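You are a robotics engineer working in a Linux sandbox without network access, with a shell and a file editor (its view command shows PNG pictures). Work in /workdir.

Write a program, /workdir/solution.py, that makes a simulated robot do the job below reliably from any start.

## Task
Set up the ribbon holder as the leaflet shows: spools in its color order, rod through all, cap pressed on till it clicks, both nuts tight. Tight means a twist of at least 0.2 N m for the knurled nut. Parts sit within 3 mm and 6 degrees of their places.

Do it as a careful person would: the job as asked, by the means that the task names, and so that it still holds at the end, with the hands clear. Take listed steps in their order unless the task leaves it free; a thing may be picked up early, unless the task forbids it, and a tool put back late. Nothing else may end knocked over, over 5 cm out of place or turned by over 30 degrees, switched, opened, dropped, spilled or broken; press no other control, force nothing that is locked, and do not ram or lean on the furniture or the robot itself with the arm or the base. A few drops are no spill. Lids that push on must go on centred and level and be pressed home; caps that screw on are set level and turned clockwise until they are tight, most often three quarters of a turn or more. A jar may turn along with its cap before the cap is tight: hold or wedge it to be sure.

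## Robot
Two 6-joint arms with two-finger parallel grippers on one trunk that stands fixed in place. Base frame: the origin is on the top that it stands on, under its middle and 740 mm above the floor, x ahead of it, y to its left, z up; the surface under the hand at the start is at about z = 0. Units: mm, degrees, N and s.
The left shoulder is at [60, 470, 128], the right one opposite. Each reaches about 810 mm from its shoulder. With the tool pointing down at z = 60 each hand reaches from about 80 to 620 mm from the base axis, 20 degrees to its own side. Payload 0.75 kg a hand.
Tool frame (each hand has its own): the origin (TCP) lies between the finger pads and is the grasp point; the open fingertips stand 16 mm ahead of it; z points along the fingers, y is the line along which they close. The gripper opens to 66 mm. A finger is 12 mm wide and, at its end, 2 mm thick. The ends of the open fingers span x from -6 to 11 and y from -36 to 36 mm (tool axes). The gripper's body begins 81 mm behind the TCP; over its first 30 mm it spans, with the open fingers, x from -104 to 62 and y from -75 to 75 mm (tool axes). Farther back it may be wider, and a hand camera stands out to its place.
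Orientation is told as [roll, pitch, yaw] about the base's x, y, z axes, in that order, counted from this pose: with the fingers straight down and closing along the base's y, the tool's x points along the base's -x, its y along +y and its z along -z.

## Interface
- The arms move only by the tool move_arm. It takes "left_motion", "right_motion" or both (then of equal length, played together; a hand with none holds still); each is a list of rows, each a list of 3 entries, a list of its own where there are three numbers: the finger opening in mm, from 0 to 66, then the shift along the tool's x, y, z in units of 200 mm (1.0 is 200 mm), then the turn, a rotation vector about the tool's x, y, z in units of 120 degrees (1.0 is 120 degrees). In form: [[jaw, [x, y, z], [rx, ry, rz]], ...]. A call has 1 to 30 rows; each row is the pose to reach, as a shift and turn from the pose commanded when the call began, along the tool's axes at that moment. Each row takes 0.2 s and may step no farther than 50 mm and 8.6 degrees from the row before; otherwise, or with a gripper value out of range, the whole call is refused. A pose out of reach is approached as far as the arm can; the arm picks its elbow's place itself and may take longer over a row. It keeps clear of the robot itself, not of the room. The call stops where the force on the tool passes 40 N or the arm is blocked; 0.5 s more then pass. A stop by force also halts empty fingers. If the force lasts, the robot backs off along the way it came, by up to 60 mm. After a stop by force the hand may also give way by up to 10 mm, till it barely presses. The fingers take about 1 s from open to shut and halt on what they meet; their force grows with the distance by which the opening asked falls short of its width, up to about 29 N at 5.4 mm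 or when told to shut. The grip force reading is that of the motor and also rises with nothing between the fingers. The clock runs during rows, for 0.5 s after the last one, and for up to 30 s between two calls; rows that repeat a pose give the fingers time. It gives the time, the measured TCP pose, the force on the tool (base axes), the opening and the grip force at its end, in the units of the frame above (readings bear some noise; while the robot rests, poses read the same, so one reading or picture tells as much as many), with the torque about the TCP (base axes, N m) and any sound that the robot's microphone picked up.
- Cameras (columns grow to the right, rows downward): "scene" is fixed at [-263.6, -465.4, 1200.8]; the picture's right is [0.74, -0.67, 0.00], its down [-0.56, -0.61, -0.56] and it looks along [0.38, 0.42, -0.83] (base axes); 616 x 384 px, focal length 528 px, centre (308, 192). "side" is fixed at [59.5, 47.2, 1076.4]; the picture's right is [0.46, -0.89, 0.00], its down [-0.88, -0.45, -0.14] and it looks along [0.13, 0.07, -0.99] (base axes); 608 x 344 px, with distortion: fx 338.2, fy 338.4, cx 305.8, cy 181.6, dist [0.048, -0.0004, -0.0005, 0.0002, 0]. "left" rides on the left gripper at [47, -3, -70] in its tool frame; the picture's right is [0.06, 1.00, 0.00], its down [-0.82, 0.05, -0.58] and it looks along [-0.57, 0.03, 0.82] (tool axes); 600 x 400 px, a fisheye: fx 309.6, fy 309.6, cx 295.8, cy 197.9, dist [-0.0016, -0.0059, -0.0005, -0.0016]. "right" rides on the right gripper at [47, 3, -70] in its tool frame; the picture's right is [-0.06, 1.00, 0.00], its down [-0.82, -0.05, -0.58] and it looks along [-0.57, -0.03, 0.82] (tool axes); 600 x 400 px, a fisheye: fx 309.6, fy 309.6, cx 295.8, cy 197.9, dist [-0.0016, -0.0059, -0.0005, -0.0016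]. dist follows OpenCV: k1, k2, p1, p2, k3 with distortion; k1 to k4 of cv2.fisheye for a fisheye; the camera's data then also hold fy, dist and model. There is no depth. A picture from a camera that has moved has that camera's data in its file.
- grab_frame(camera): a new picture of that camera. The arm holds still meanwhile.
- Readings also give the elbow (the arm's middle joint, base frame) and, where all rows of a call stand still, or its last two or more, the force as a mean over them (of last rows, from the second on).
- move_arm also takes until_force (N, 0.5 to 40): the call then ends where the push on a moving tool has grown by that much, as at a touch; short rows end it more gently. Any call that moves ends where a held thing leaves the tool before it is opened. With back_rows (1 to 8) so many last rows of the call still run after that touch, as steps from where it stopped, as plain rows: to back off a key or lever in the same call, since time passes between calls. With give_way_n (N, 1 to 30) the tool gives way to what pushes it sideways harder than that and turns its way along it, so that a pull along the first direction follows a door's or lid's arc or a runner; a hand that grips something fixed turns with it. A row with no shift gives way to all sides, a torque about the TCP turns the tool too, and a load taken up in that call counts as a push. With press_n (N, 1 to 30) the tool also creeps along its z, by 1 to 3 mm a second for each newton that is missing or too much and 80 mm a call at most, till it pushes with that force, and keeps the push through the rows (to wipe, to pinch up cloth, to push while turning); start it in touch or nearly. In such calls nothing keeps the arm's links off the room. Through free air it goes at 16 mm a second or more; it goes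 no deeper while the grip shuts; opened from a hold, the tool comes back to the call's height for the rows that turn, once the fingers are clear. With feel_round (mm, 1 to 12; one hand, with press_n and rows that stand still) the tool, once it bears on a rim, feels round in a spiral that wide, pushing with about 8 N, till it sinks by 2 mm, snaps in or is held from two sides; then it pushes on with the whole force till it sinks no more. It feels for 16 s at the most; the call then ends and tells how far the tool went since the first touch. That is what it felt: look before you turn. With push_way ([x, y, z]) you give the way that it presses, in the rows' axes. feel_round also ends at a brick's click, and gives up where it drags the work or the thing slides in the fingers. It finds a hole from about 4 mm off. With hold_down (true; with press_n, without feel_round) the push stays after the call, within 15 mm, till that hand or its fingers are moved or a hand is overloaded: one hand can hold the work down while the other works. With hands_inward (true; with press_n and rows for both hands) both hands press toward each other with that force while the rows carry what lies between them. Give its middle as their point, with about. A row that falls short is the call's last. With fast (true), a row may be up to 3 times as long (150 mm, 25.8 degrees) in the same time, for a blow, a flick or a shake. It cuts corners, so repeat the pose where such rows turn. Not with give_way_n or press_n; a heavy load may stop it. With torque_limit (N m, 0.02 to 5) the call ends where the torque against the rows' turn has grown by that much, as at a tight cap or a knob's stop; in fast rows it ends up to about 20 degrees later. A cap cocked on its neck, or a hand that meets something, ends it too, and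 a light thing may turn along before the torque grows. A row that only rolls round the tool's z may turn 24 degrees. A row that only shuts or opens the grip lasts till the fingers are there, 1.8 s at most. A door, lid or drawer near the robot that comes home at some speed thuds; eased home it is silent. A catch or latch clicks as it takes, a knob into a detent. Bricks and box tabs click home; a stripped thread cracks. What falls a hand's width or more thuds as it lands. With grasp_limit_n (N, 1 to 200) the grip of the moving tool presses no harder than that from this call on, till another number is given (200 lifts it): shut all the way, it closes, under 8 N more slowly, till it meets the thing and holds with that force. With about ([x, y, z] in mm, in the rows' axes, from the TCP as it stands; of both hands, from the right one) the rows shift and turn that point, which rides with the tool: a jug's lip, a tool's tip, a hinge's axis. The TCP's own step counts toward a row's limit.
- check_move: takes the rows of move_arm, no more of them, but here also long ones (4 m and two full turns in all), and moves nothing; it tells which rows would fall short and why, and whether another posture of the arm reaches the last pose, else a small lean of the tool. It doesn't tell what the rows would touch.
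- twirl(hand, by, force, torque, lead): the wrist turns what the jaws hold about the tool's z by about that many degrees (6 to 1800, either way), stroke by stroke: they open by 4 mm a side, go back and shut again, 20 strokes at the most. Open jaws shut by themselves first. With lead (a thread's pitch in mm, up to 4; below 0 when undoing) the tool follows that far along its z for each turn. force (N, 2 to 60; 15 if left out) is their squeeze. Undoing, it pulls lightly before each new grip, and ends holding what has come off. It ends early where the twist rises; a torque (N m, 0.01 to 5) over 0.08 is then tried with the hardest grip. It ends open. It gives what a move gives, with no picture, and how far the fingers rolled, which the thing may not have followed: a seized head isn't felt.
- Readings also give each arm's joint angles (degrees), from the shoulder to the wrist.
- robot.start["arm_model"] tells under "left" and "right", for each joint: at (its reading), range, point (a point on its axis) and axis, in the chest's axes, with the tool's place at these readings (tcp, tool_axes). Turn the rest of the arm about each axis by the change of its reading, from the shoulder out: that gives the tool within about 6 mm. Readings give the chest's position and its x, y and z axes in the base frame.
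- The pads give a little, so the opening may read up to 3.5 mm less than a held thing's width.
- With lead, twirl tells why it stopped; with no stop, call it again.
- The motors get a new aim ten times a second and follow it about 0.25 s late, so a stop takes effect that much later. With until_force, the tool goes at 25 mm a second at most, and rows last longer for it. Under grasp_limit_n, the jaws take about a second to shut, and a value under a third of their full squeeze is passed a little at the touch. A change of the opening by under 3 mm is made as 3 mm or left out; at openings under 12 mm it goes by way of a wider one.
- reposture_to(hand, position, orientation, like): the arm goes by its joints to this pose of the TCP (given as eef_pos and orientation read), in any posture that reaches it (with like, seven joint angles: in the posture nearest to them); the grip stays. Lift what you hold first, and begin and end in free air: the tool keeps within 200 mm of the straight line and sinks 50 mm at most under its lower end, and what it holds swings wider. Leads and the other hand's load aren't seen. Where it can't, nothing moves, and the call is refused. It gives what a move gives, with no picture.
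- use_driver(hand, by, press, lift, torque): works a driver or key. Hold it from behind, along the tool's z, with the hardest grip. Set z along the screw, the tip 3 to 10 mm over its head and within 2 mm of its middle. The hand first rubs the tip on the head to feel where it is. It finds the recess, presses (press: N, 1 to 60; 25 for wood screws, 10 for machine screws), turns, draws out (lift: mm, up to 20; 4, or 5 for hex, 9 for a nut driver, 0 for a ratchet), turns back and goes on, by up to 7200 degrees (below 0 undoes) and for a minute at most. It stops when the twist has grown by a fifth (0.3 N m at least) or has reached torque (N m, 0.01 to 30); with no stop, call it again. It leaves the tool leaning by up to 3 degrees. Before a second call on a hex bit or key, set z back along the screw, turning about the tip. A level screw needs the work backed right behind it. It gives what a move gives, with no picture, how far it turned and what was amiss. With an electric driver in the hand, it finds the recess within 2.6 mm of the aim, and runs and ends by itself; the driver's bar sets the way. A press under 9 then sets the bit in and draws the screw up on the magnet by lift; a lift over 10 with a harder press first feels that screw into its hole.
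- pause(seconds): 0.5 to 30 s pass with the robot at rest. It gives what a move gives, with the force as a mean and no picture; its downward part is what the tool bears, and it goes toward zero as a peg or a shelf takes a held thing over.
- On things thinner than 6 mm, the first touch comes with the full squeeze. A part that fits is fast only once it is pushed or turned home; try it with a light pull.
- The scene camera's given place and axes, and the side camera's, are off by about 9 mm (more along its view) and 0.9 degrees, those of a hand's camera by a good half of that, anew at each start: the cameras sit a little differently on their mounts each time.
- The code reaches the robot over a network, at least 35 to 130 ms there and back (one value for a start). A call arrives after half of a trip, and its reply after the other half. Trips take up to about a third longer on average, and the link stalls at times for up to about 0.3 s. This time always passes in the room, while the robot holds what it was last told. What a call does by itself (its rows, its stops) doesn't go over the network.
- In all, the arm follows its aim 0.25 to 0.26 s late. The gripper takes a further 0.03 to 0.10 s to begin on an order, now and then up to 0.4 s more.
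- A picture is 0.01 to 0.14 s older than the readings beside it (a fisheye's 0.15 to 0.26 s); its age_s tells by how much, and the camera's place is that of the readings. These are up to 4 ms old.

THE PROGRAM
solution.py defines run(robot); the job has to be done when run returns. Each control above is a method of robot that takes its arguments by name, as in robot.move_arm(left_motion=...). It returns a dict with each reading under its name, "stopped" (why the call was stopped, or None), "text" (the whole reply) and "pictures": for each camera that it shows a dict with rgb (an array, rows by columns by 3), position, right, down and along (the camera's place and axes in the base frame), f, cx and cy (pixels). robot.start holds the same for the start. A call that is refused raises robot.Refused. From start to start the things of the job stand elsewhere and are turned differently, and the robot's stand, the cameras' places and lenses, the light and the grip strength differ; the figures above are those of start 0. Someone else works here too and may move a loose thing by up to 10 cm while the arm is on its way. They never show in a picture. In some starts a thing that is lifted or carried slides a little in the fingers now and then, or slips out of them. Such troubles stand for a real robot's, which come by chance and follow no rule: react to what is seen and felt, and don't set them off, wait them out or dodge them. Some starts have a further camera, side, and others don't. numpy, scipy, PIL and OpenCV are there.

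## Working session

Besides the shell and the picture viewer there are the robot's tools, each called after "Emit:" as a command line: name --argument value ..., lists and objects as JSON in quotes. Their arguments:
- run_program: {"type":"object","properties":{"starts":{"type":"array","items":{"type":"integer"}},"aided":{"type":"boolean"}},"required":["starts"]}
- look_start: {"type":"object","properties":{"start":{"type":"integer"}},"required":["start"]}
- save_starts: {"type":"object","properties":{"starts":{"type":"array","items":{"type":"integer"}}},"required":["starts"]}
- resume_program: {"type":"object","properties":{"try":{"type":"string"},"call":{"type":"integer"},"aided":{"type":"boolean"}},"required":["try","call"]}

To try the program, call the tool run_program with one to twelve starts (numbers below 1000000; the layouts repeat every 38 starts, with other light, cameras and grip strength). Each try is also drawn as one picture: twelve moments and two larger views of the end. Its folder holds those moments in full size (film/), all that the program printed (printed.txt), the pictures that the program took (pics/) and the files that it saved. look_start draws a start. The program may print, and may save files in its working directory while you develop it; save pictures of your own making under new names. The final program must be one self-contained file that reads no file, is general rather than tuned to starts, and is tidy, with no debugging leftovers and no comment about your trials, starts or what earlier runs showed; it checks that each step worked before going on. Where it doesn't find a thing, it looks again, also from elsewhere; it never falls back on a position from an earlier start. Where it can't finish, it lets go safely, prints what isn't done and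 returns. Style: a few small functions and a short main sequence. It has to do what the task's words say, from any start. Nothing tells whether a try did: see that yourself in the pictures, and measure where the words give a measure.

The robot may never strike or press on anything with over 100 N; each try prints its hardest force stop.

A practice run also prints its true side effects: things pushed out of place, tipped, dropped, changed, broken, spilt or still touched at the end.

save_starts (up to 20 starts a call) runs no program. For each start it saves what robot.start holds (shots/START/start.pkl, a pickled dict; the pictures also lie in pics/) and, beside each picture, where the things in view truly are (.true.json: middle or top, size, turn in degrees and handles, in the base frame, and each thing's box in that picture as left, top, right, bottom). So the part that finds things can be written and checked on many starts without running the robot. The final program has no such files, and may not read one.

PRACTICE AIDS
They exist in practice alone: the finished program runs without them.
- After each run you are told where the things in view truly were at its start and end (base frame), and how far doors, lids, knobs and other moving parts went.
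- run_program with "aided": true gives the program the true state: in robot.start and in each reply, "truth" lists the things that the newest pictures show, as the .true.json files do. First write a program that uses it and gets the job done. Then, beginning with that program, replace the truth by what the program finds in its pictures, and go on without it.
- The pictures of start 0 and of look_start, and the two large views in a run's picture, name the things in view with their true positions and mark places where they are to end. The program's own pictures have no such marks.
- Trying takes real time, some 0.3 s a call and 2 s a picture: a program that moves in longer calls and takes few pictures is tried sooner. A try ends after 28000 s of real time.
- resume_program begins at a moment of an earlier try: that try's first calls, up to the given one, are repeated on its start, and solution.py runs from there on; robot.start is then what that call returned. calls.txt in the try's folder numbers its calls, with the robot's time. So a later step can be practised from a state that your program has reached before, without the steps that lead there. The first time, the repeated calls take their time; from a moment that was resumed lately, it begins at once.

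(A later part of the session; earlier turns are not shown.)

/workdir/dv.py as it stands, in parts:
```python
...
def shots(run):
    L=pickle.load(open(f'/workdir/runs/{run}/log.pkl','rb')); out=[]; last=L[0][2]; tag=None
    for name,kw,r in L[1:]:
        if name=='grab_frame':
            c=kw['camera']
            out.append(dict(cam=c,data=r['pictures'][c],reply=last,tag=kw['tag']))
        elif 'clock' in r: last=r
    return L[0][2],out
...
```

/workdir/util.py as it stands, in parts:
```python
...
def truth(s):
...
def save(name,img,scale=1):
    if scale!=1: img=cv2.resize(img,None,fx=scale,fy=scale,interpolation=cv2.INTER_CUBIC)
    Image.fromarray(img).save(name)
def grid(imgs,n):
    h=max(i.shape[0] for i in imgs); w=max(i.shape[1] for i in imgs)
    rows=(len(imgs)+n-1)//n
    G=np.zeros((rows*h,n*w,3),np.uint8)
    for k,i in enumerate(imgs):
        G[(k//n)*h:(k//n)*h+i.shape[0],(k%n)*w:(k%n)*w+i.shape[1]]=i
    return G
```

```bash
cd /workdir && ls && wc -l src/*.py && cat src/a_geometry.py src/b_shapes.py src/c_parts.py
```

```text
ba0.py
cal.pkl
dv.py
exp1.py
exp2.py
exp_head.py
pics
rec.py
runs
shots
solution.py
src
start0
t1.py
t2.py
t3.py
t4.py
t5.py
t6.py
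t6b.py
t7.py
util.py
v
   57 src/a_geometry.py
   84 src/b_shapes.py
   36 src/c_parts.py
  200 src/d_vision.py
  169 src/e_arm.py
  546 total
import cv2
import numpy as np
from scipy.ndimage import gaussian_filter1d
from scipy.optimize import least_squares
from scipy.spatial import ConvexHull
from scipy.spatial.transform import Rotation

# ---------------------------------------------------------------- poses (4 x 4; mm and degrees)

X, Y, Z = np.eye(3)
DOWN = np.diag([-1.0, 1.0, -1.0, 1.0])


def pose(shift=(0, 0, 0), turn=(0, 0, 0)):
    """The pose with this position and rotation vector."""
    result = np.eye(4)
    result[:3, :3] = cv2.Rodrigues(np.radians(np.asarray(turn, float)))[0]
    result[:3, 3] = shift
    return result


def twist(frame):
    """Position and rotation vector of a pose, as six numbers."""
    return np.r_[frame[:3, 3], Rotation.from_matrix(frame[:3, :3]).as_rotvec(degrees=True)]


def inv(frame):
    return np.linalg.inv(frame)


def apply(frame, points):
    return np.asarray(points, float) @ frame[:3, :3].T + frame[:3, 3]


def unit(vector):
    return vector / (np.linalg.norm(vector, axis=-1, keepdims=True) + 1e-12)


def norm(vector):
    return float(np.linalg.norm(vector))


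def shifted(frame, shift):
    return pose(shift) @ frame


def heading(vector):
    return float(np.degrees(np.arctan2(vector[1], vector[0])))


def wrap(angle, period=360):
    return (angle + period / 2) % period - period / 2


def angle_between(a, b):
    return float(np.degrees(np.arccos(np.clip(unit(a) @ unit(b), -1, 1))))


# ---------------------------------------------------------------- shapes


def box(xs, ys, zs):
    return np.array([[x, y, z] for x in xs for y in ys for z in zs], float)


def circle(radius, sides=32):
    angles = np.arange(sides) * 2 * np.pi / sides
    return radius * np.c_[np.cos(angles), np.sin(angles)]


def lathe(axis, profile, at=(0, 0, 0), sides=32):
    """Corners of a convex body of revolution; profile lists (place along the axis, radius)."""
    return np.vstack([np.insert(circle(radius, sides), axis, place, axis=1) for place, radius in profile]) + at


def plate(half_width, ys, bottom, top, top_radius, bottom_radius=0.0):
    """Corners of an upright plate across y, with rounded corners."""
    arc = circle(1.0, 16)[:5]
    outline = np.vstack([[half_width - top_radius, top - top_radius] + arc * top_radius,
                         [half_width - bottom_radius, bottom + bottom_radius] + arc * [1, -1] * bottom_radius])
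    return np.array([[side * x, y, z] for x, z in outline for side in (-1, 1) for y in ys])


def hull_edges(corners):
    """Face planes of a convex body, and its edges as (start, end, one face's normal, the other's)."""
    hull = ConvexHull(corners)
    edges = []
    for face, (triangle, others) in enumerate(zip(hull.simplices, hull.neighbors)):
        for k, other in enumerate(others):
            first, second = hull.equations[[face, other], :3]
            if other > face and first @ second < 0.9999:
                edges.append([*corners[np.delete(triangle, k)], first, second])
    return np.unique(hull.equations.round(6), axis=0), np.array(edges)


def rim_edges(axis, side, centre, radius):
    """The edges round the mouth of a hole in a face that looks along side * axis."""
    ring = lathe(axis, [(0, radius)], sides=16)
    after = np.roll(ring, -1, axis=0)
    normal = np.tile(np.eye(3)[axis] * side, (len(ring), 1))
    return np.stack([ring * 1.013 + centre, after * 1.013 + centre, normal, -unit(ring + after)], axis=1)


class Shape:
    """A rigid thing made of convex bodies, with points sampled along its edges."""

    def __init__(self, colour, bodies, holes=(), blank=(), step=2.0):
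        self.colour = colour
        self.corners = np.vstack([*bodies, *blank])
        hulls = [hull_edges(body) for body in bodies]
        self.solids = [planes for planes, _ in hulls] + [hull_edges(body)[0] for body in blank]
        edges = np.vstack([edges for _, edges in hulls] + [rim_edges(*hole) for hole in holes])
        of_hole = np.arange(len(edges)) >= len(edges) - 16 * len(holes)
        counts = np.maximum(1, np.linalg.norm(edges[:, 1] - edges[:, 0], axis=1) / step).astype(int)
        part = np.concatenate([(np.arange(n) + 0.5) / n for n in counts])[:, None]
        start, end, first, second = np.repeat(edges, counts, axis=0).transpose(1, 0, 2)
        of_hole = np.repeat(of_hole, counts)
        points = start + part * (end - start)
        aside = 0.3 * unit(first - second)
        keep = of_hole | ~(self.holds(points + aside) | self.holds(points - aside))
        self.points, self.tangents = points[keep], unit(end - start)[keep]
        self.faces, self.of_hole = np.stack([first, second], axis=1)[keep], of_hole[keep]
        self.sharp = (self.faces[:, 0] * self.faces[:, 1]).sum(1) < 0.8

    def holds(self, points, margin=-0.01):
        inside = np.zeros(len(points), bool)
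        for planes in self.solids:
            inside |= (points @ planes[:, :3].T + planes[:, 3]).max(1) < margin
        return inside

    def depth(self, eye, rays):
        """How far each ray goes from the eye, in its own lengths, until it meets the shape."""
        nearest = np.full(len(rays), np.inf)
        for planes in self.solids:
            slope = rays @ planes[:, :3].T
            reach = -(planes[:, :3] @ eye + planes[:, 3]) / np.where(np.abs(slope) < 1e-9, 1e-9, slope)
            enter = np.where(slope < -1e-9, reach, 0).max(1)
            leave = np.where(slope < -1e-9, np.inf, reach).min(1)
            nearest = np.minimum(nearest, np.where(enter < leave, enter, np.inf))
        return nearest


# ---------------------------------------------------------------- the parts
# The holder's frame lies on the table under the rod's middle; y runs along the rod, the studs stand at -x.

FLOOR, RAIL_TOP, ROD_HEIGHT, WALL_TOP = 10.0, 24.1, 39.0, 59.0
WALL_IN, WALL_OUT, PITCH = 93.15, 101.2, 38.0
STUD_X, STUD_Y, COLLAR_TOP, STUD_TOP = -78.6, 82.0, 19.0, 39.0


def make_holder():
    bodies, blank, holes = [box((-98.3, 42.1), (-WALL_OUT, WALL_OUT), (0, FLOOR))], [], []
    for side in (-1, 1):
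        bodies += [plate(42.1, (side * WALL_IN, side * WALL_OUT), FLOOR - 1, WALL_TOP, 8.4),
                   box((-87.2, -63.4), (side * 100, side * 123.2), (0, 1.5)),
                   box((side * 35.2, side * 42.1), (-94, 94), (FLOOR - 1, RAIL_TOP))]
        bodies += [box((side * 26.25, side * 36), (bay * PITCH - 16.55, bay * PITCH + 16.55), (FLOOR - 1, RAIL_TOP))
                   for bay in range(-2, 3)]
        blank += [lathe(2, [(FLOOR, 8), (COLLAR_TOP, 8)], (STUD_X, side * STUD_Y, 0), 12),
                  lathe(2, [(FLOOR, 3.2), (STUD_TOP, 3.2)], (STUD_X, side * STUD_Y, 0), 8)]
        holes += [(1, side, (0, side * WALL_OUT, ROD_HEIGHT), 5.45), (1, -side, (0, side * WALL_IN, ROD_HEIGHT), 5.45)]
    return Shape('holder', bodies, holes, blank, step=2.5)


def make_fingers(opening):
    """Both fingers in the tool's frame."""
    tip = ((-1.3, 15.9, 1.5), (8.6, 15.9, 1.5), (22.3, -40, 17.3), (-11.4, -40, 17.3))
    root = ((-13, -34), (23, -34), (34, -50), (34, -66), (-20, -66))
    return Shape('dark',
                 [np.array([[x, side * (opening / 2 + y), z] for x, z, thick in tip for y in (0, thick)])
                  for side in (-1, 1)],
                 blank=[np.array([[x, side * (opening / 2 + y), z] for x, z in root for y in (-0.5, 20)])
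                        for side in (-1, 1)], step=1.0)


HOLDER = make_holder()
```

```bash
cd /workdir && cat src/d_vision.py src/e_arm.py
```

```text
# ---------------------------------------------------------------- pictures

# hue from, hue to, least and most saturation, least and most brightness (the table's is 1)
COLOURS = {
    'holder': (105, 165, 0.17, 0.7, 0.12, 9),
    'pink': (315, 352, 0.22, 0.8, 0.2, 9),
    'brass': (30, 62, 0.5, 2, 0.15, 9),
    'white': (10, 70, 0.0, 0.33, 0.45, 9),
    'dark': (0, 360, -1, 2, -1, 0.5),
    'red': (345, 372, 0.5, 2, 0.2, 9),
    'orange': (14, 33, 0.6, 2, 0.4, 9),
    'yellow': (38, 62, 0.6, 2, 0.4, 9),
    'green': (115, 165, 0.55, 2, 0.15, 9),
    'blue': (205, 235, 0.45, 2, 0.2, 9),
}
TABLE_RGB = np.array([0.86, 0.97, 1.0])


def ramp(value, edge, width):
    return np.clip((value - edge) / width + 0.5, 0, 1)


class Picture:
    """A hand camera's picture, white-balanced, with the camera's pose and what hides parts of it."""

    def __init__(self, data, frame, gains):
        self.data, self.frame, self.hiding = data, frame, []
        self.rgb = data['rgb'].astype(np.float32) * np.float32(gains)
        self.hsv = cv2.cvtColor(cv2.GaussianBlur(self.rgb, (0, 0), 0.8), cv2.COLOR_RGB2HSV)
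        self.focal = np.array([data['f'], data['fy']])
        self.centre = np.array([data['cx'], data['cy']])
        self.masks = {}

    def bend(self, angle):
        return angle * (1 + sum(k * angle ** (2 * n + 2) for n, k in enumerate(self.data['dist'])))

    def project(self, points):
        local = apply(inv(self.frame), points)
        radius = np.hypot(local[..., 0], local[..., 1]) + 1e-9
        angle = np.minimum(np.arctan2(radius, local[..., 2]), 1.4)
        return local[..., :2] * (self.bend(angle) / radius)[..., None] * self.focal + self.centre

    def rays(self, pixels):
        offset = (np.asarray(pixels, float) - self.centre) / self.focal
        angle = bent = np.linalg.norm(offset, axis=-1, keepdims=True)
        for _ in range(4):
            angle = angle + bent - self.bend(angle)
        return np.concatenate([unit(offset) * np.sin(angle), np.cos(angle)], axis=-1) @ self.frame[:3, :3].T

    def at_height(self, pixels, height):
        rays = self.rays(pixels)
        return self.frame[:3, 3] + rays * (height - self.frame[2, 3]) / np.minimum(rays[..., 2:], -1e-3)

    def shows(self, pixels, border=4):
        size = np.array(self.rgb.shape[1::-1])
        inside = ((pixels > border) & (pixels < size - 1 - border)).all(-1)
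        return inside & (np.linalg.norm(pixels - self.centre, axis=-1) < 1.0 * self.focal[0] - border)

    def sees(self, points, others=()):
        """Which points lie in the picture and behind none of the hiding things."""
        seen = self.shows(self.project(points))
        for shape, frame in [*self.hiding, *others]:
            eye = apply(inv(frame), self.frame[:3, 3])
            seen[seen] = shape.depth(eye, apply(inv(frame), points[seen]) - eye) > 0.995
        return seen

    def mask(self, colour):
        """How well each pixel matches a colour, from 0 to 1."""
        if colour not in self.masks:
            hue, saturation, value = cv2.split(self.hsv)
            low, high, pale, deep, dim, bright = COLOURS[colour]
            fits = ramp(saturation, pale, 0.08) * ramp(-saturation, -deep, 0.08)
            fits *= ramp(value, dim, 0.1) * ramp(-value, -bright, 0.15)
            if high - low < 360:
                fits *= ramp(-np.abs(wrap(hue - (low + high) / 2)), (low - high) / 2, 8)
            self.masks[colour] = fits.astype(np.float32)
        return self.masks[colour]


def sample(image, pixels):
    grid = np.float32(pixels).reshape(-1, pixels.shape[-2], 2)
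    values = cv2.remap(image, grid, None, cv2.INTER_LINEAR, borderMode=cv2.BORDER_REPLICATE)
    return values.reshape(pixels.shape[:-1] + image.shape[2:])


# ---------------------------------------------------------------- fitting shapes to edges


def visible_edges(picture, shape, frame, outline_only):
    """Edge points that should show: their indices, pixels, outward normals and which lie on the outline."""
    eye = apply(inv(frame), picture.frame[:3, 3])
    facing = (shape.faces * unit(eye - shape.points)[:, None]).sum(2)
    contour = (facing.prod(1) < 0) & (facing.max(1) > 0.12 * shape.sharp) & ~shape.of_hole
    crease = shape.sharp & (facing.min(1) > 0.2) | shape.of_hole & (facing[:, 0] > 0.2)
    index = np.flatnonzero(contour if outline_only else contour | crease)
    index = index[picture.sees(apply(frame, shape.points[index]), [(shape, frame)])]
    points = apply(frame, shape.points[index])
    pixels = picture.project(points)
    along = unit(picture.project(points + 0.1 * shape.tangents[index] @ frame[:3, :3].T) - pixels)
    normals = along[:, ::-1] * [1, -1]
    outward = picture.project(points + 0.1 * shape.faces[index].sum(1) @ frame[:3, :3].T) - pixels
    normals *= np.sign((normals * outward).sum(1))[:, None]
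    beyond = picture.rays(pixels + 3 * normals) @ frame[:3, :3]
    outline = contour[index] & np.isinf(shape.depth(eye, beyond))
    keep = outline if outline_only else np.ones(len(index), bool)
    return index[keep], pixels[keep], normals[keep], outline[keep]


def match_edges(picture, shape, frame, reach):
    """Looks up to reach pixels across each edge; returns points, pixels found, normals and weights."""
    coarse = reach > 5
    index, pixels, normals, outline = visible_edges(picture, shape, frame, coarse)
    if len(index) == 0:
        return np.zeros((0, 3)), pixels, normals, np.zeros(0)
    stride = 1.0 if coarse else 0.5
    steps = np.arange(-reach - 3, reach + 3.1, stride)
    lines = pixels[:, None] + steps[:, None] * normals[:, None]
    fits = sample(picture.mask(shape.colour), lines)
    before, after = np.roll(fits, int(2.5 / stride), 1), np.roll(fits, -int(2.5 / stride), 1)
    if coarse:
        strength = -gaussian_filter1d(fits, 1.5, axis=1, order=1) * 0.5
    else:
        along = normals[:, None, ::-1] * [1, -1]
        colours = sum(sample(picture.rgb, lines + k * along) for k in (-1.2, 0, 1.2)) / 3
        slope = gaussian_filter1d(colours, 1.4, axis=1, order=1) / stride
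        grey = slope.mean(2)
        strength = np.sqrt(grey ** 2 + 3 * ((slope - grey[..., None]) ** 2).sum(2))
    peak = (strength >= np.roll(strength, 1, 1)) & (strength > np.roll(strength, -1, 1)) & (np.abs(steps) <= reach)
    gate = np.where(outline[:, None], np.clip(1.5 * (before - after), 0, 1), np.maximum(before, after))
    score = np.minimum(strength, 0.12) * gate * peak * picture.shows(lines)
    rows, best = np.arange(len(index)), np.clip((score * np.exp(-(steps / reach) ** 2)).argmax(1), 1, len(steps) - 2)
    low, top, high = (strength[rows, best + k] for k in (-1, 0, 1))
    offset = steps[best] + stride * np.clip(0.5 * (high - low) / (2 * top - low - high + 1e-9), -1, 1)
    return shape.points[index], pixels + offset[:, None] * normals, normals, ramp(score[rows, best], 0.035, 0.05)


def edge_system(picture, matches, frame, pivot):
    """Edge misses in pixels, and how they change as the thing moves about the pivot."""
    local, found, normals, _ = matches
    points = apply(frame, local)
    pixels = picture.project(points)
    pull = np.stack([((picture.project(points + 0.01 * axis) - pixels) * normals).sum(1) * 100
                     for axis in pivot[:3, :3].T], axis=1)
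    turn = np.cross(apply(inv(pivot), points), pull) * np.pi / 180
    return ((found - pixels) * normals).sum(1), np.c_[pull, turn]


class Fit:
    """A fitted pose, the share of edges that agree with it, their number and what they tell about it."""

    def __init__(self, frame, share, count, information):
        self.frame, self.share, self.count, self.information = frame, share, count, information


def fit(shape, pictures, guess, sigma, reaches=(12, 8, 4, 3, 2), pivot=None):
    """Moves a shape from a guess onto its edges; sigma is the guess's doubt along and about the pivot's axes."""
    pivot = guess if pivot is None else pivot
    offset, prior, change = inv(pivot) @ guess, np.diag(1.0 / np.square(sigma)), np.zeros(6)
    for reach in reaches:
        matches = [match_edges(picture, shape, pivot @ offset, reach) for picture in pictures]
        trust = np.concatenate([match[3] for match in matches])
        for scale in (0.6, 0.35, 0.25):
            systems = [edge_system(p, m, pivot @ offset, pivot) for p, m in zip(pictures, matches)]
            miss, slope = (np.concatenate(part) for part in zip(*systems))
            weight = trust / (1 + (miss / (scale * reach)) ** 2) ** 2 / max(1.0, reach / 3) ** 2
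            information = slope.T @ (slope * weight[:, None])
            step = np.linalg.solve(information + prior, slope.T @ (weight * miss) - prior @ change)
            change += step
            pivot = pivot @ pose(step[:3], step[3:])
    agree = int(((np.abs(miss) < 1.0) & (trust > 0.3)).sum())
    return Fit(pivot @ offset, agree / max(1, len(miss)), agree, information)


def seek(shape, picture, guess, span, stride, yaws=(0,)):
    """The level shift and turn of a guess, within span, whose outline best frames the shape's colour."""
    steps = np.arange(-span, span + 0.1, stride)
    shifts = np.array([[x, y, 0] for x in steps for y in steps])
    mask = cv2.GaussianBlur(picture.mask(shape.colour), (0, 0), 1.5)
    best, best_score = guess, 0.0
    for yaw in yaws:
        frame = pose(guess[:3, 3], Z * yaw) @ shifted(guess, -guess[:3, 3])
        index, _, normals, _ = visible_edges(picture, shape, frame, True)
        if len(index) < 8:
            continue
        some = slice(None, None, 1 + len(index) // 100)
        pixels = picture.project(apply(frame, shape.points[index[some]]) + shifts[:, None])
        contrast = sample(mask, pixels - 4 * normals[some]) - sample(mask, pixels + 4 * normals[some])
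        score = (contrast * picture.shows(pixels)).mean(1)
        if score.max() > best_score:
            best, best_score = shifted(frame, shifts[score.argmax()]), score.max()
    return best


def table_gains(rgb):
    """Gains that give the table, which fills most of a picture's upper part, its known colour."""
    pixels = np.float32(rgb[10:140, 60:540]).reshape(-1, 3) + 1
    plain = (pixels.min(1) > 0.62 * pixels.max(1)) & (pixels.max(1) > 60) & (pixels[:, 2] > 0.9 * pixels[:, 1])
    return TABLE_RGB / np.median(pixels[plain] if plain.sum() > 2000 else pixels, axis=0)


# ---------------------------------------------------------------- an arm

JOINTS = [0, 1, 3, 4, 5, 6]
OPEN = 66.0


class Trouble(Exception):
    """A step did not work."""


def rotation_of(columns, position):
    frame = pose(position)
    frame[:3, :3] = Rotation.from_matrix(np.transpose(columns)).as_matrix()
    return frame


class Arm:
    """One arm, with its joint errors, its friction and its camera's place."""

    def __init__(self, robot, side):
        self.robot, self.side = robot, side
        model = robot.start['arm_model'][side]
        self.chest = rotation_of(robot.start['chest axes'], robot.start['chest position'])
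        self.axes, self.points = unit(np.array(model['axis'])[JOINTS]), np.array(model['point'])[JOINTS]
        self.rest, self.limits = np.array(model['at'])[JOINTS], np.array(model['range'])[JOINTS].T
        self.home = rotation_of(model['tool_axes'], model['tcp'])
        self.shoulder = apply(self.chest, self.points[1])
        self.offsets = np.zeros(6)
        self.friction = np.array([0.15, 0.85, 0.4, 0.15, 0.2, 0.2])
        self.bias = np.zeros(6)
        self.jaw = OPEN
        self.note(robot.start)
        self.command = self.angles.copy()
        data = robot.start['pictures'][side]
        camera = rotation_of([data['right'], data['down'], data['along']], data['position'])
        self.mount = inv(self.forward(self.angles)) @ camera
        self.gains = table_gains(data['rgb'])

    def chain(self, angles):
        """The tool's pose at these joint angles, and how it moves per degree of each joint."""
        frame, axes, points = self.chest, [], []
        for axis, point, change in zip(self.axes, self.points, angles - self.rest):
            turn = pose(turn=axis * change)
            turn[:3, 3] = point - turn[:3, :3] @ point
            frame = frame @ turn
            axes.append(frame[:3, :3] @ axis)
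            points.append(apply(frame, point))
        frame = frame @ self.home
        return frame, np.c_[np.radians(np.cross(axes, frame[:3, 3] - np.array(points))), axes].T

    def forward(self, angles):
        return self.chain(angles)[0]

    def solve(self, goal, angles):
        """Joint angles for a pose, found from the given ones; None if it is out of reach."""
        for _ in range(40):
            frame, slopes = self.chain(angles)
            miss = np.r_[goal[:3, 3] - frame[:3, 3], twist(goal @ inv(frame))[3:]]
            if norm(miss) < 0.002:
                return angles
            step = np.linalg.solve(slopes.T @ slopes + 1e-4 * np.eye(6), slopes.T @ miss)
            angles = angles + step / max(1.0, np.abs(step[:5]).max() / 15)
            angles[2] = max(angles[2], 4.0)
        return None

    def posture(self, goal, margin=8):
        """Joint angles for a true pose, well inside their ranges; None if there are none."""
        offset = goal[:3, 3] - self.shoulder
        swing = self.rest[0] + self.axes[0, 2] * wrap(heading(offset) - heading(self.points[4] - self.points[1]))
        angles = self.solve(goal, np.array([swing, 15, 80, 0, 80, 0]))
        if angles is None:
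            return None
        angles[5] = wrap(angles[5])
        slack = np.minimum(angles - self.offsets - self.limits[0], self.limits[1] - angles + self.offsets)
        return angles if slack.min() > margin and slack[2] > 2 * margin and angles[4] > 15 else None

    def note(self, reply):
        self.reply = reply
        turn = Rotation.from_euler('xyz', reply[f'{self.side}_orientation'], degrees=True).as_rotvec(degrees=True)
        read = np.array(reply[f'{self.side}_joint angles'])[JOINTS]
        frame, slopes = self.chain(read)
        told = pose(reply[f'{self.side}_eef_pos'], turn) @ DOWN
        miss = np.r_[told[:3, 3] - frame[:3, 3], twist(told @ inv(frame))[3:]]
        weights = np.repeat([1 / 0.13, 1 / 0.04], 3) ** 2
        self.angles = read + np.linalg.solve(slopes.T * weights @ slopes + np.eye(6) / 0.035 ** 2,
                                             slopes.T * weights @ miss)
        self.opening = reply[f'{self.side}_opening']
        self.force = np.array(reply[f'{self.side}_force'])

    @property
    def tool(self):
        """Where the tool truly is."""
        return self.forward(self.angles + self.offsets)

    def play(self, commands, **options):
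        """Sends a list of joint commands as rows of move_arm."""
        for first in range(0, len(commands), 30):
            batch, start = commands[first:first + 30], inv(self.forward(self.command))
            steps = [twist(start @ self.forward(command)) for command in batch]
            rows = [[float(self.jaw), (step[:3] / 200).tolist(), (step[3:] / 120).tolist()] for step in steps]
            self.note(self.robot.move_arm(**{f'{self.side}_motion': rows}, **options))
            self.command = self.angles + self.bias if self.reply['stopped'] else batch[-1]
            if self.reply['stopped']:
                return

    def path(self, start, goal, speed):
        """True joint angles, row by row, along a straight line; big turns go the way the wrist allows."""
        frame = self.forward(start)
        change = twist(inv(frame) @ goal)
        swings = norm(change[3:]) > 25 or norm(change[:3]) > 200
        end = self.posture(goal, 3) if swings else self.solve(goal, start)
        if end is None:
            raise Trouble(f'the {self.side} arm does not reach {goal[:3, 3].round()}')
        turn = np.abs(end - start)[3:].max() if swings else 0
        count = int(np.ceil(max(norm(change[:3]) / speed, norm(change[3:]) / 6, turn / 6, 1)))
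        route = []
        for part in np.arange(1, count + 1) / count:
            between = start + part * (end - start)
            waypoint = self.forward(between) if swings else frame @ pose(turn=part * change[3:])
            waypoint[:3, 3] = frame[:3, 3] + part * (goal[:3, 3] - frame[:3, 3])
            exact = self.solve(waypoint, between)
            route.append(between if exact is None else exact)
        return route

    def move(self, *goals, speed=30, rest=1, learn=True, **options):
        """Takes the tool through true poses, with each joint's friction allowed for; speed is mm a row."""
        route = [self.angles + self.offsets]
        for goal in goals:
            route += self.path(route[-1], goal, speed)
        route = np.array(route) - self.offsets
        ahead = route[np.minimum(np.arange(1, len(route)), len(route) - 1)]
        behind = route[np.maximum(np.arange(len(route) - 1) - 3, 0)]
        pushes = np.clip((ahead - behind) / 0.08, -1, 1)
        commands = list(route[1:] + self.bias + pushes * self.friction)
        self.play(self.bridged(commands + [commands[-1]] * rest), **options)
        if learn and not self.reply['stopped']:
            miss = np.clip(route[-1] - self.angles, -1, 1)
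            self.bias += 0.5 * miss
            self.friction = np.clip(self.friction + 0.3 * miss * pushes[-1], 0.03, 1.6)

    def bridged(self, commands):
        """The commands, with more put in wherever a step is too long for one row."""
        result = [self.command]
        for command in commands:
            step = twist(inv(self.forward(result[-1])) @ self.forward(command))
            count = int(max(norm(step[:3]) / 45, norm(step[3:]) / 8)) + 1
            result += list(np.linspace(result[-1], command, count + 1)[1:])
        return result[1:]

    def restart(self, goal=None):
        """Goes to a pose in free air by an absolute order, so that the commanded pose is known again."""
        angles = (self.angles if goal is None else self.posture(goal, 3) - self.offsets) + self.bias
        frame = self.forward(angles)
        turn = Rotation.from_matrix((frame @ DOWN)[:3, :3]).as_euler('xyz', degrees=True)
        self.note(self.robot.reposture_to(hand=self.side, position=frame[:3, 3].tolist(), orientation=turn.tolist(),
                                          like=np.insert(angles, 2, 0).tolist()))
        self.command = angles

    def set_jaw(self, opening):
        self.jaw = float(np.clip(opening, 0, OPEN))
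        self.play([self.command] * 2)

    def look(self):
        data = self.robot.grab_frame(camera=self.side)['pictures'][self.side]
        picture = Picture(data, self.tool @ self.mount, self.gains)
        picture.hiding = [(make_fingers(max(self.opening - 1, 0.5)), self.tool)]
        return picture
```

```bash
cd /workdir && cat util.py dv.py rec.py exp2.py t4.py
```

```text
import pickle, json, numpy as np, cv2
from PIL import Image
def load(s): return pickle.load(open(f'/workdir/shots/{s}/start.pkl','rb'))
def truth(s):
    T={}
    import glob
    out=[]
    for f in glob.glob(f'/workdir/shots/{s}/pics/*.true.json'):
        for t in json.load(open(f))['things']:
            k=(t['name'],tuple(t['centre']))
            if k not in T: T[k]=t
    return list(T.values())
def save(name,img,scale=1):
    if scale!=1: img=cv2.resize(img,None,fx=scale,fy=scale,interpolation=cv2.INTER_CUBIC)
    Image.fromarray(img).save(name)
def grid(imgs,n):
    h=max(i.shape[0] for i in imgs); w=max(i.shape[1] for i in imgs)
    rows=(len(imgs)+n-1)//n
    G=np.zeros((rows*h,n*w,3),np.uint8)
    for k,i in enumerate(imgs):
        G[(k//n)*h:(k//n)*h+i.shape[0],(k%n)*w:(k%n)*w+i.shape[1]]=i
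    return G
import sys,glob
from util import *
def loadsrc(names):
    g=globals()
    for n in names: exec(compile(open(glob.glob(f'/workdir/src/{n}_*.py')[0]).read(),n,'exec'),g)
loadsrc('abcde')
def camT(p):
    T=np.eye(4); T[:3,:3]=Rotation.from_matrix(np.array([p['right'],p['down'],p['along']]).T).as_matrix(); T[:3,3]=p['position']; return T
def readT(r,h):
    T=np.eye(4); T[:3,:3]=Rotation.from_euler('xyz',r[h+'_orientation'],degrees=True).as_matrix(); T=T@DOWN; T[:3,3]=r[h+'_eef_pos']; return T
def draw(pic,items,s=2,reach=2,crop=None):
    im=cv2.resize(np.clip(pic.rgb*170,0,255).astype(np.uint8),None,fx=s,fy=s,interpolation=cv2.INTER_CUBIC)
    for sh,T in items:
        P,f,n,w=match_edges(pic,sh,T,reach)
        px=pic.project(apply(T,P)) if len(P) else []
        for a,b,ww in zip(px,f,w):
            ok=ww>.3 and np.linalg.norm(a-b)<1
            cv2.circle(im,tuple(np.round(((a+.5)*s-.5)*16).astype(int)),14,(255,0,255) if ok else (255,0,0) if ww>.3 else (0,0,255),-1,cv2.LINE_AA,4)
    if crop: im=im[int(crop[1]*s):int(crop[3]*s),int(crop[0]*s):int(crop[2]*s)]
    return im
from scipy.spatial import cKDTree
def shots(run):
    L=pickle.load(open(f'/workdir/runs/{run}/log.pkl','rb')); out=[]; last=L[0][2]; tag=None
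    for name,kw,r in L[1:]:
        if name=='grab_frame':
            c=kw['camera']
            out.append(dict(cam=c,data=r['pictures'][c],reply=last,tag=kw['tag']))
        elif 'clock' in r: last=r
    return L[0][2],out
def gains_of(p):
    im=p['rgb'][10:140,60:540].reshape(-1,3).astype(float)+1
    hsv=cv2.cvtColor(np.float32(im[None]),cv2.COLOR_RGB2HSV)[0]
    ok=(hsv[:,1]<.35)&(hsv[:,2]>70)&(im[:,2]>.9*im[:,1])
    return TABLE_RGB/np.median(im[ok],0)
def fitdims(build,D,items,free,iters=6,reach=3,prior={},sig=(5,5,5,3,3,3),verbose=True):
    """items: list of [pictures,T]"""
    D=dict(D)
    for it in range(iters):
        S=build(D); disp=[]
        for k in free:
            S2=build({**D,k:D[k]+.01})
            key=lambda s:np.c_[s.points,s.faces.sum(1)*2]
            j=cKDTree(key(S2)).query(key(S))[1]; d=(S2.points[j]-S.points); d-=S.tangents*(d*S.tangents).sum(1,keepdims=True)
            d[np.linalg.norm(d,axis=1)>.05]=0
            disp.append(d/.01)
        disp=np.stack(disp,1); tree=cKDTree(S.points)
        A=np.zeros((len(free),)*2); b=np.zeros(len(free)); sh=[]; rs=[]
        for item in items:
            pics,T=item[:2]; sg=item[2] if len(item)>2 else sig
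            f=fit(S,pics,T,sg,(reach,2)); item[1]=T=f.frame; sh.append(f.share)
            Js=[];ms=[];ws=[]
            for p in pics:
                m=match_edges(p,S,T,reach)
                if not len(m[0]): continue
                miss,J=edge_system(p,m,T,T)
                Js.append(np.c_[J,(disp[tree.query(m[0])[1]]*J[:,None,:3]).sum(2)]); ms.append(miss); ws.append(m[3]/(1+(miss/(.35*reach))**2)**2)
            if not Js: continue
            J=np.vstack(Js);miss=np.concatenate(ms);w=np.concatenate(ws); rs.append(np.sqrt((w*miss**2).sum()/w.sum()))
            H=J.T@(J*w[:,None]); g=J.T@(w*miss); H[:6,:6]+=np.diag(1/np.square(sg))
            K=np.linalg.solve(H[:6,:6],H[:6,6:]); A+=H[6:,6:]-H[6:,:6]@K; b+=g[6:]-K.T@g[:6]
        A+=np.eye(len(free))*.5
        st=np.linalg.solve(A,b)
        for k,s in zip(free,st): D[k]=float(D[k]+s)
    if verbose: print({k:round(v,2) for k,v in D.items()},'share',np.mean(sh).round(3),'rms',np.mean(rs).round(3),'last step',np.abs(st).max().round(3))
    return D
import pickle, time
class Recorder:
    def __init__(s,robot): s._r=robot; s.start=robot.start; s.Refused=robot.Refused; s.log=[('start',{},robot.start)]; s.tag=''
    def __getattr__(s,name):
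        f=getattr(s._r,name)
        def call(**kw):
            r=f(**kw); s.log.append((name,dict(kw,tag=s.tag),r)); return r
        return call
    def dump(s): pickle.dump(s.log,open('log.pkl','wb'))
def rpy(p,o=(0,0,0)):
    T=np.eye(4); T[:3,:3]=Rotation.from_euler('xyz',o,degrees=True).as_matrix(); T=T@DOWN; T[:3,3]=p; return T
def run(robot):
    np.set_printoptions(suppress=True,linewidth=200,precision=2)
    robot=Recorder(robot); L=Arm(robot,'left'); R=Arm(robot,'right'); rng=np.random.default_rng(1)
    R.restart(rpy([280,-250,250])); print(R.reply['text'][:200].replace('\n',' '), R.command-R.angles)
    L.restart(rpy([300,200,220])); print(L.command-L.angles)
    for A,c,o in ((L,[330,130,130],(0,0,0)),(R,[330,-120,130],(0,0,90))):
      for rest in (0,1):
        E=[]
        for k in range(10):
            T=rpy(c+rng.uniform(-1,1,3)*[40,40,30],o+rng.uniform(-1,1,3)*[3,3,20]); e=[]
            for it in range(3):
                robot.tag=('fine',T); A.move(T,rest=rest); e.append(np.r_[A.tool[:3,3]-T[:3,3],norm(twist(inv(T)@A.tool)[3:])])
            for it in range(3):
                T=shifted(T,-Z*6); robot.tag=('down',T); A.move(T,rest=rest,speed=3); e.append(np.r_[A.tool[:3,3]-T[:3,3],norm(twist(inv(T)@A.tool)[3:])])
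            E.append(e)
        print(A.side,rest,'rms\n',np.sqrt((np.array(E)**2).mean(0)),A.friction,A.bias)
      A.move(rpy([300,300 if A is L else -250,220]))
    R.move(rpy([300,-120,250],(0,-55,90)))
    for yaw in (0,-90,-180):
        robot.tag=('hand',yaw); L.move(rpy([300,130,160],(0,0,yaw))); R.look()
    robot.dump()
from dv import *
np.set_printoptions(suppress=True,linewidth=200,precision=2)
OUT=pickle.load(open('cal.pkl','rb'))
J=[0,1,3,4,5,6]
def chain(m,q):
    T=pose((0,0,128)); fr=[]
    for a,p,d in zip(np.array(m['axis'])[J],np.array(m['point'])[J],np.array(q)-np.array(m['at'])[J]):
        T=T@pose(p,unit(a)*d)@pose(-p); fr.append((T[:3,:3]@unit(a),apply(T,p)))
    E=np.eye(4); E[:3,:3]=Rotation.from_matrix(np.array(m['tool_axes']).T).as_matrix(); E[:3,3]=m['tcp']
    return T@E,fr
def grav(fr,T):
    el=fr[2][1]; wr=fr[4][1]; pts=[((fr[1][1]+el)/2,1,1.),((el+wr)/2,2,1.2),(wr+T[:3,2]*90,5,1.0)]
    return np.array([sum(a@np.cross((c-p)/1000,-Z*9.8*m) for c,k,m in pts if k>=j) for j,(a,p) in enumerate(fr)])
if __name__=='__main__':
  for run,(model,out) in OUT.items():
    for c in ('left','right'):
        O=[o for o in out if o['cam']==c]; m=model[c]
        e=np.array([twist(inv(chain(m,np.array(o['q'])[J])[0])@o['read']) for o in O]); print(run,c,'fk-read',e.mean(0),e.std(0))
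    O=[o for o in out if o['tag']=='cal']
    for o in O:
        m=model[o['cam']]; o['qq']=q=np.array(o['q'])[J]; T,fr=chain(m,q); o['g']=grav(fr,T)
        o['qc']=least_squares(lambda q:twist(inv(chain(m,q)[0])@o['cmd']),q).x
        o['qr']=least_squares(lambda q:twist(inv(chain(m,q)[0])@o['read'])*[1,1,1,5,5,5],q).x
    MN={c:pose((47,s*3,-70))@np.block([[Rotation.from_matrix(np.array([[.059*-s,.998,0],[-.82,.048*-s,-.573],[-.572,.034*-s,.82]]).T).as_matrix(),np.zeros((3,1))],[np.array([[0,0,0,1]])]]) for c,s in (('left',-1),('right',1))}
    for mode in ('off','off+flex','off+flex+lash'):
        def res(x,show=False):
            Hh=pose((x[0],x[1],0),(0,0,x[2])); r=[]
            for o in O:
                p=x[4:28] if o['cam']=='left' else x[28:52]
                q=o['qr']+p[:6]
                if 'flex' in mode: q=q+p[12:18]*o['g']
                if 'lash' in mode: q=q+p[18:24]*np.tanh((o['qc']-o['qr'])/.1)
                C=o['camH'].copy(); C[:3,3]*=1+x[3]/100
                r.append(twist(inv(chain(model[o['cam']],q)[0]@pose(p[6:9],p[9:12])@MN[o['cam']])@Hh@C))
            r=np.array(r)
            if show:
                print(mode,'holder',x[:4],'rms',r[:22].std(0),r[-12:].std(0))
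                for p in (x[4:28],x[28:52]): print('   off',p[:6],'mount',p[6:12],'flex',p[12:18],'lash',p[18:])
            return np.r_[(r/[.5,.5,.5,.15,.15,.15]).ravel(),x[4:]/np.tile([3]*6+[4]*3+[.5]*3+[.5]*6+[.3]*6,2)]
        s=least_squares(res,np.r_[345,110,0,0,np.zeros(48)]); res(s.x,True)
```

View /workdir/start0/pics/000_scene.png

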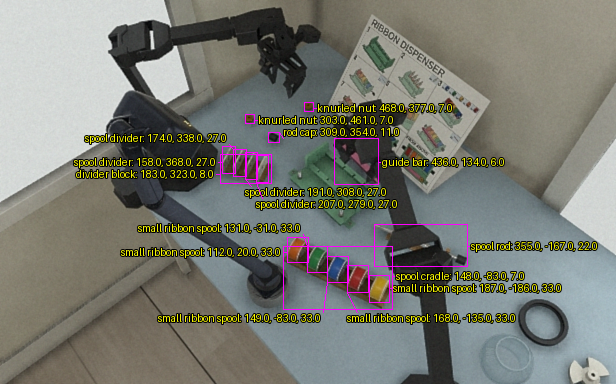

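```bash
cd /workdir && ls runs runs/005_start0/pics runs/003_start0/pics | head -80; python3 -c "
from dv import *
st,S=shots('005_start0')
save('v/hand.png',grid([s['data']['rgb'] for s in S[-3:]],2),1.3)
for t in truth(0): print(t)
"
```

```text
runs:
003_start0
004_start0
004_start2
004_start7
005_start0

runs/003_start0/pics:
000_left.json
000_left.png
000_right.json
000_right.png
000_scene.json
000_scene.png
000_side.json
000_side.png
002_scene.json
002_scene.png
004_left.json
004_left.png
006_left.json
006_left.png
008_left.json
008_left.png
011_left.json
011_left.png
013_left.json
013_left.png
015_left.json
015_left.png
017_left.json
017_left.png
020_left.json
020_left.png
022_left.json
022_left.png
025_left.json
025_left.png
027_left.json
027_left.png
029_left.json
029_left.png
032_left.json
032_left.png
034_left.json
034_left.png
036_left.json
036_left.png
039_left.json
039_left.png
041_left.json
041_left.png
043_left.json
043_left.png
046_left.json
046_left.png
048_left.json
048_left.png
050_left.json
050_left.png
052_left.json
052_left.png
054_left.json
054_left.png
057_left.json
057_left.png
059_left.json
059_left.png
061_right.json
061_right.png
064_right.json
064_right.png
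066_right.json
066_right.png
068_right.json
068_right.png
070_right.json
070_right.png
073_right.json
073_right.png
{'name': 'spool divider', 'centre': [158.0, 368.0, 27.0], 'size': [4.0, 69.0, 44.0], 'yaw': -61.0, 'tilt': 0, 'foot_top_z': [5.0, 49.0], 'box': [228, 146, 232, 170]}
{'name': 'spool divider', 'centre': [174.0, 338.0, 27.0], 'size': [4.0, 69.0, 44.0], 'yaw': -61.0, 'tilt': 0, 'foot_top_z': [5.0, 49.0], 'box': [239, 146, 243, 169]}
{'name': 'spool divider', 'centre': [191.0, 308.0, 27.0], 'size': [4.0, 69.0, 44.0], 'yaw': -61.0, 'tilt': 0, 'foot_top_z': [5.0, 49.0], 'box': [250, 146, 253, 169]}
{'name': 'spool divider', 'centre': [207.0, 279.0, 27.0], 'size': [4.0, 69.0, 44.0], 'yaw': -61.0, 'tilt': 0, 'foot_top_z': [5.0, 49.0], 'box': [261, 146, 264, 169]}
{'name': 'small ribbon spool', 'centre': [168.0, -135.0, 33.0], 'size': [56.0, 56.0, 28.0], 'yaw': -160.0, 'tilt': 90, 'foot_top_z': [4.0, 62.0], 'box': [368, 219, 381, 239]}
{'name': 'small ribbon spool', 'centre': [112.0, 20.0, 33.0], 'size': [56.0, 56.0, 28.0], 'yaw': -160.0, 'tilt': 90, 'foot_top_z': [4.0, 62.0], 'box': [316, 212, 327, 231]}
{'name': 'small ribbon spool', 'centre': [187.0, -186.0, 33.0], 'size': [56.0, 56.0, 28.0], 'yaw': -160.0, 'tilt': 90, 'foot_top_z': [4.0, 62.0], 'box': [385, 221, 400, 241]}
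{'name': 'small ribbon spool', 'centre': [131.0, -31.0, 33.0], 'size': [56.0, 56.0, 28.0], 'yaw': -160.0, 'tilt': 90, 'foot_top_z': [4.0, 62.0], 'box': [333, 214, 345, 233]}
{'name': 'small ribbon spool', 'centre': [149.0, -83.0, 33.0], 'size': [56.0, 56.0, 28.0], 'yaw': -160.0, 'tilt': 90, 'foot_top_z': [4.0, 62.0], 'box': [351, 217, 363, 236]}
{'name': 'spool rod', 'centre': [355.0, -167.0, 22.0], 'size': [22.0, 22.0, 242.0], 'yaw': -158.0, 'tilt': 90, 'foot_top_z': [9.0, 35.0], 'box': [370, 176, 449, 187]}
{'name': 'guide bar', 'centre': [436.0, 134.0, 6.0], 'size': [194.0, 18.0, 11.0], 'yaw': -96.0, 'tilt': 0, 'foot_top_z': [0.0, 11.0], 'box': [309, 100, 361, 134]}
{'name': 'rod cap', 'centre': [309.0, 354.0, 11.0], 'size': [22.0, 22.0, 24.0], 'yaw': -156.0, 'tilt': 90, 'foot_top_z': [0.0, 22.0], 'box': [253, 116, 262, 125]}
{'name': 'knurled nut', 'centre': [468.0, 377.0, 7.0], 'size': [27.0, 27.0, 13.0], 'yaw': 56.0, 'tilt': 0, 'foot_top_z': [0.0, 13.0]}
{'name': 'knurled nut', 'centre': [303.0, 461.0, 7.0], 'size': [27.0, 27.0, 13.0], 'yaw': 140.0, 'tilt': 0, 'foot_top_z': [0.0, 13.0], 'box': [224, 104, 233, 112]}
{'name': 'divider block', 'centre': [183.0, 323.0, 8.0], 'size': [130.0, 60.0, 16.0], 'yaw': -61.0, 'tilt': 0, 'foot_top_z': [0.0, 16.0], 'box': [226, 149, 268, 169]}
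{'name': 'spool cradle', 'centre': [148.0, -83.0, 7.0], 'size': [270.0, 60.0, 14.0], 'yaw': -70.0, 'tilt': 0, 'foot_top_z': [0.0, 14.0], 'box': [312, 212, 400, 242]}
```

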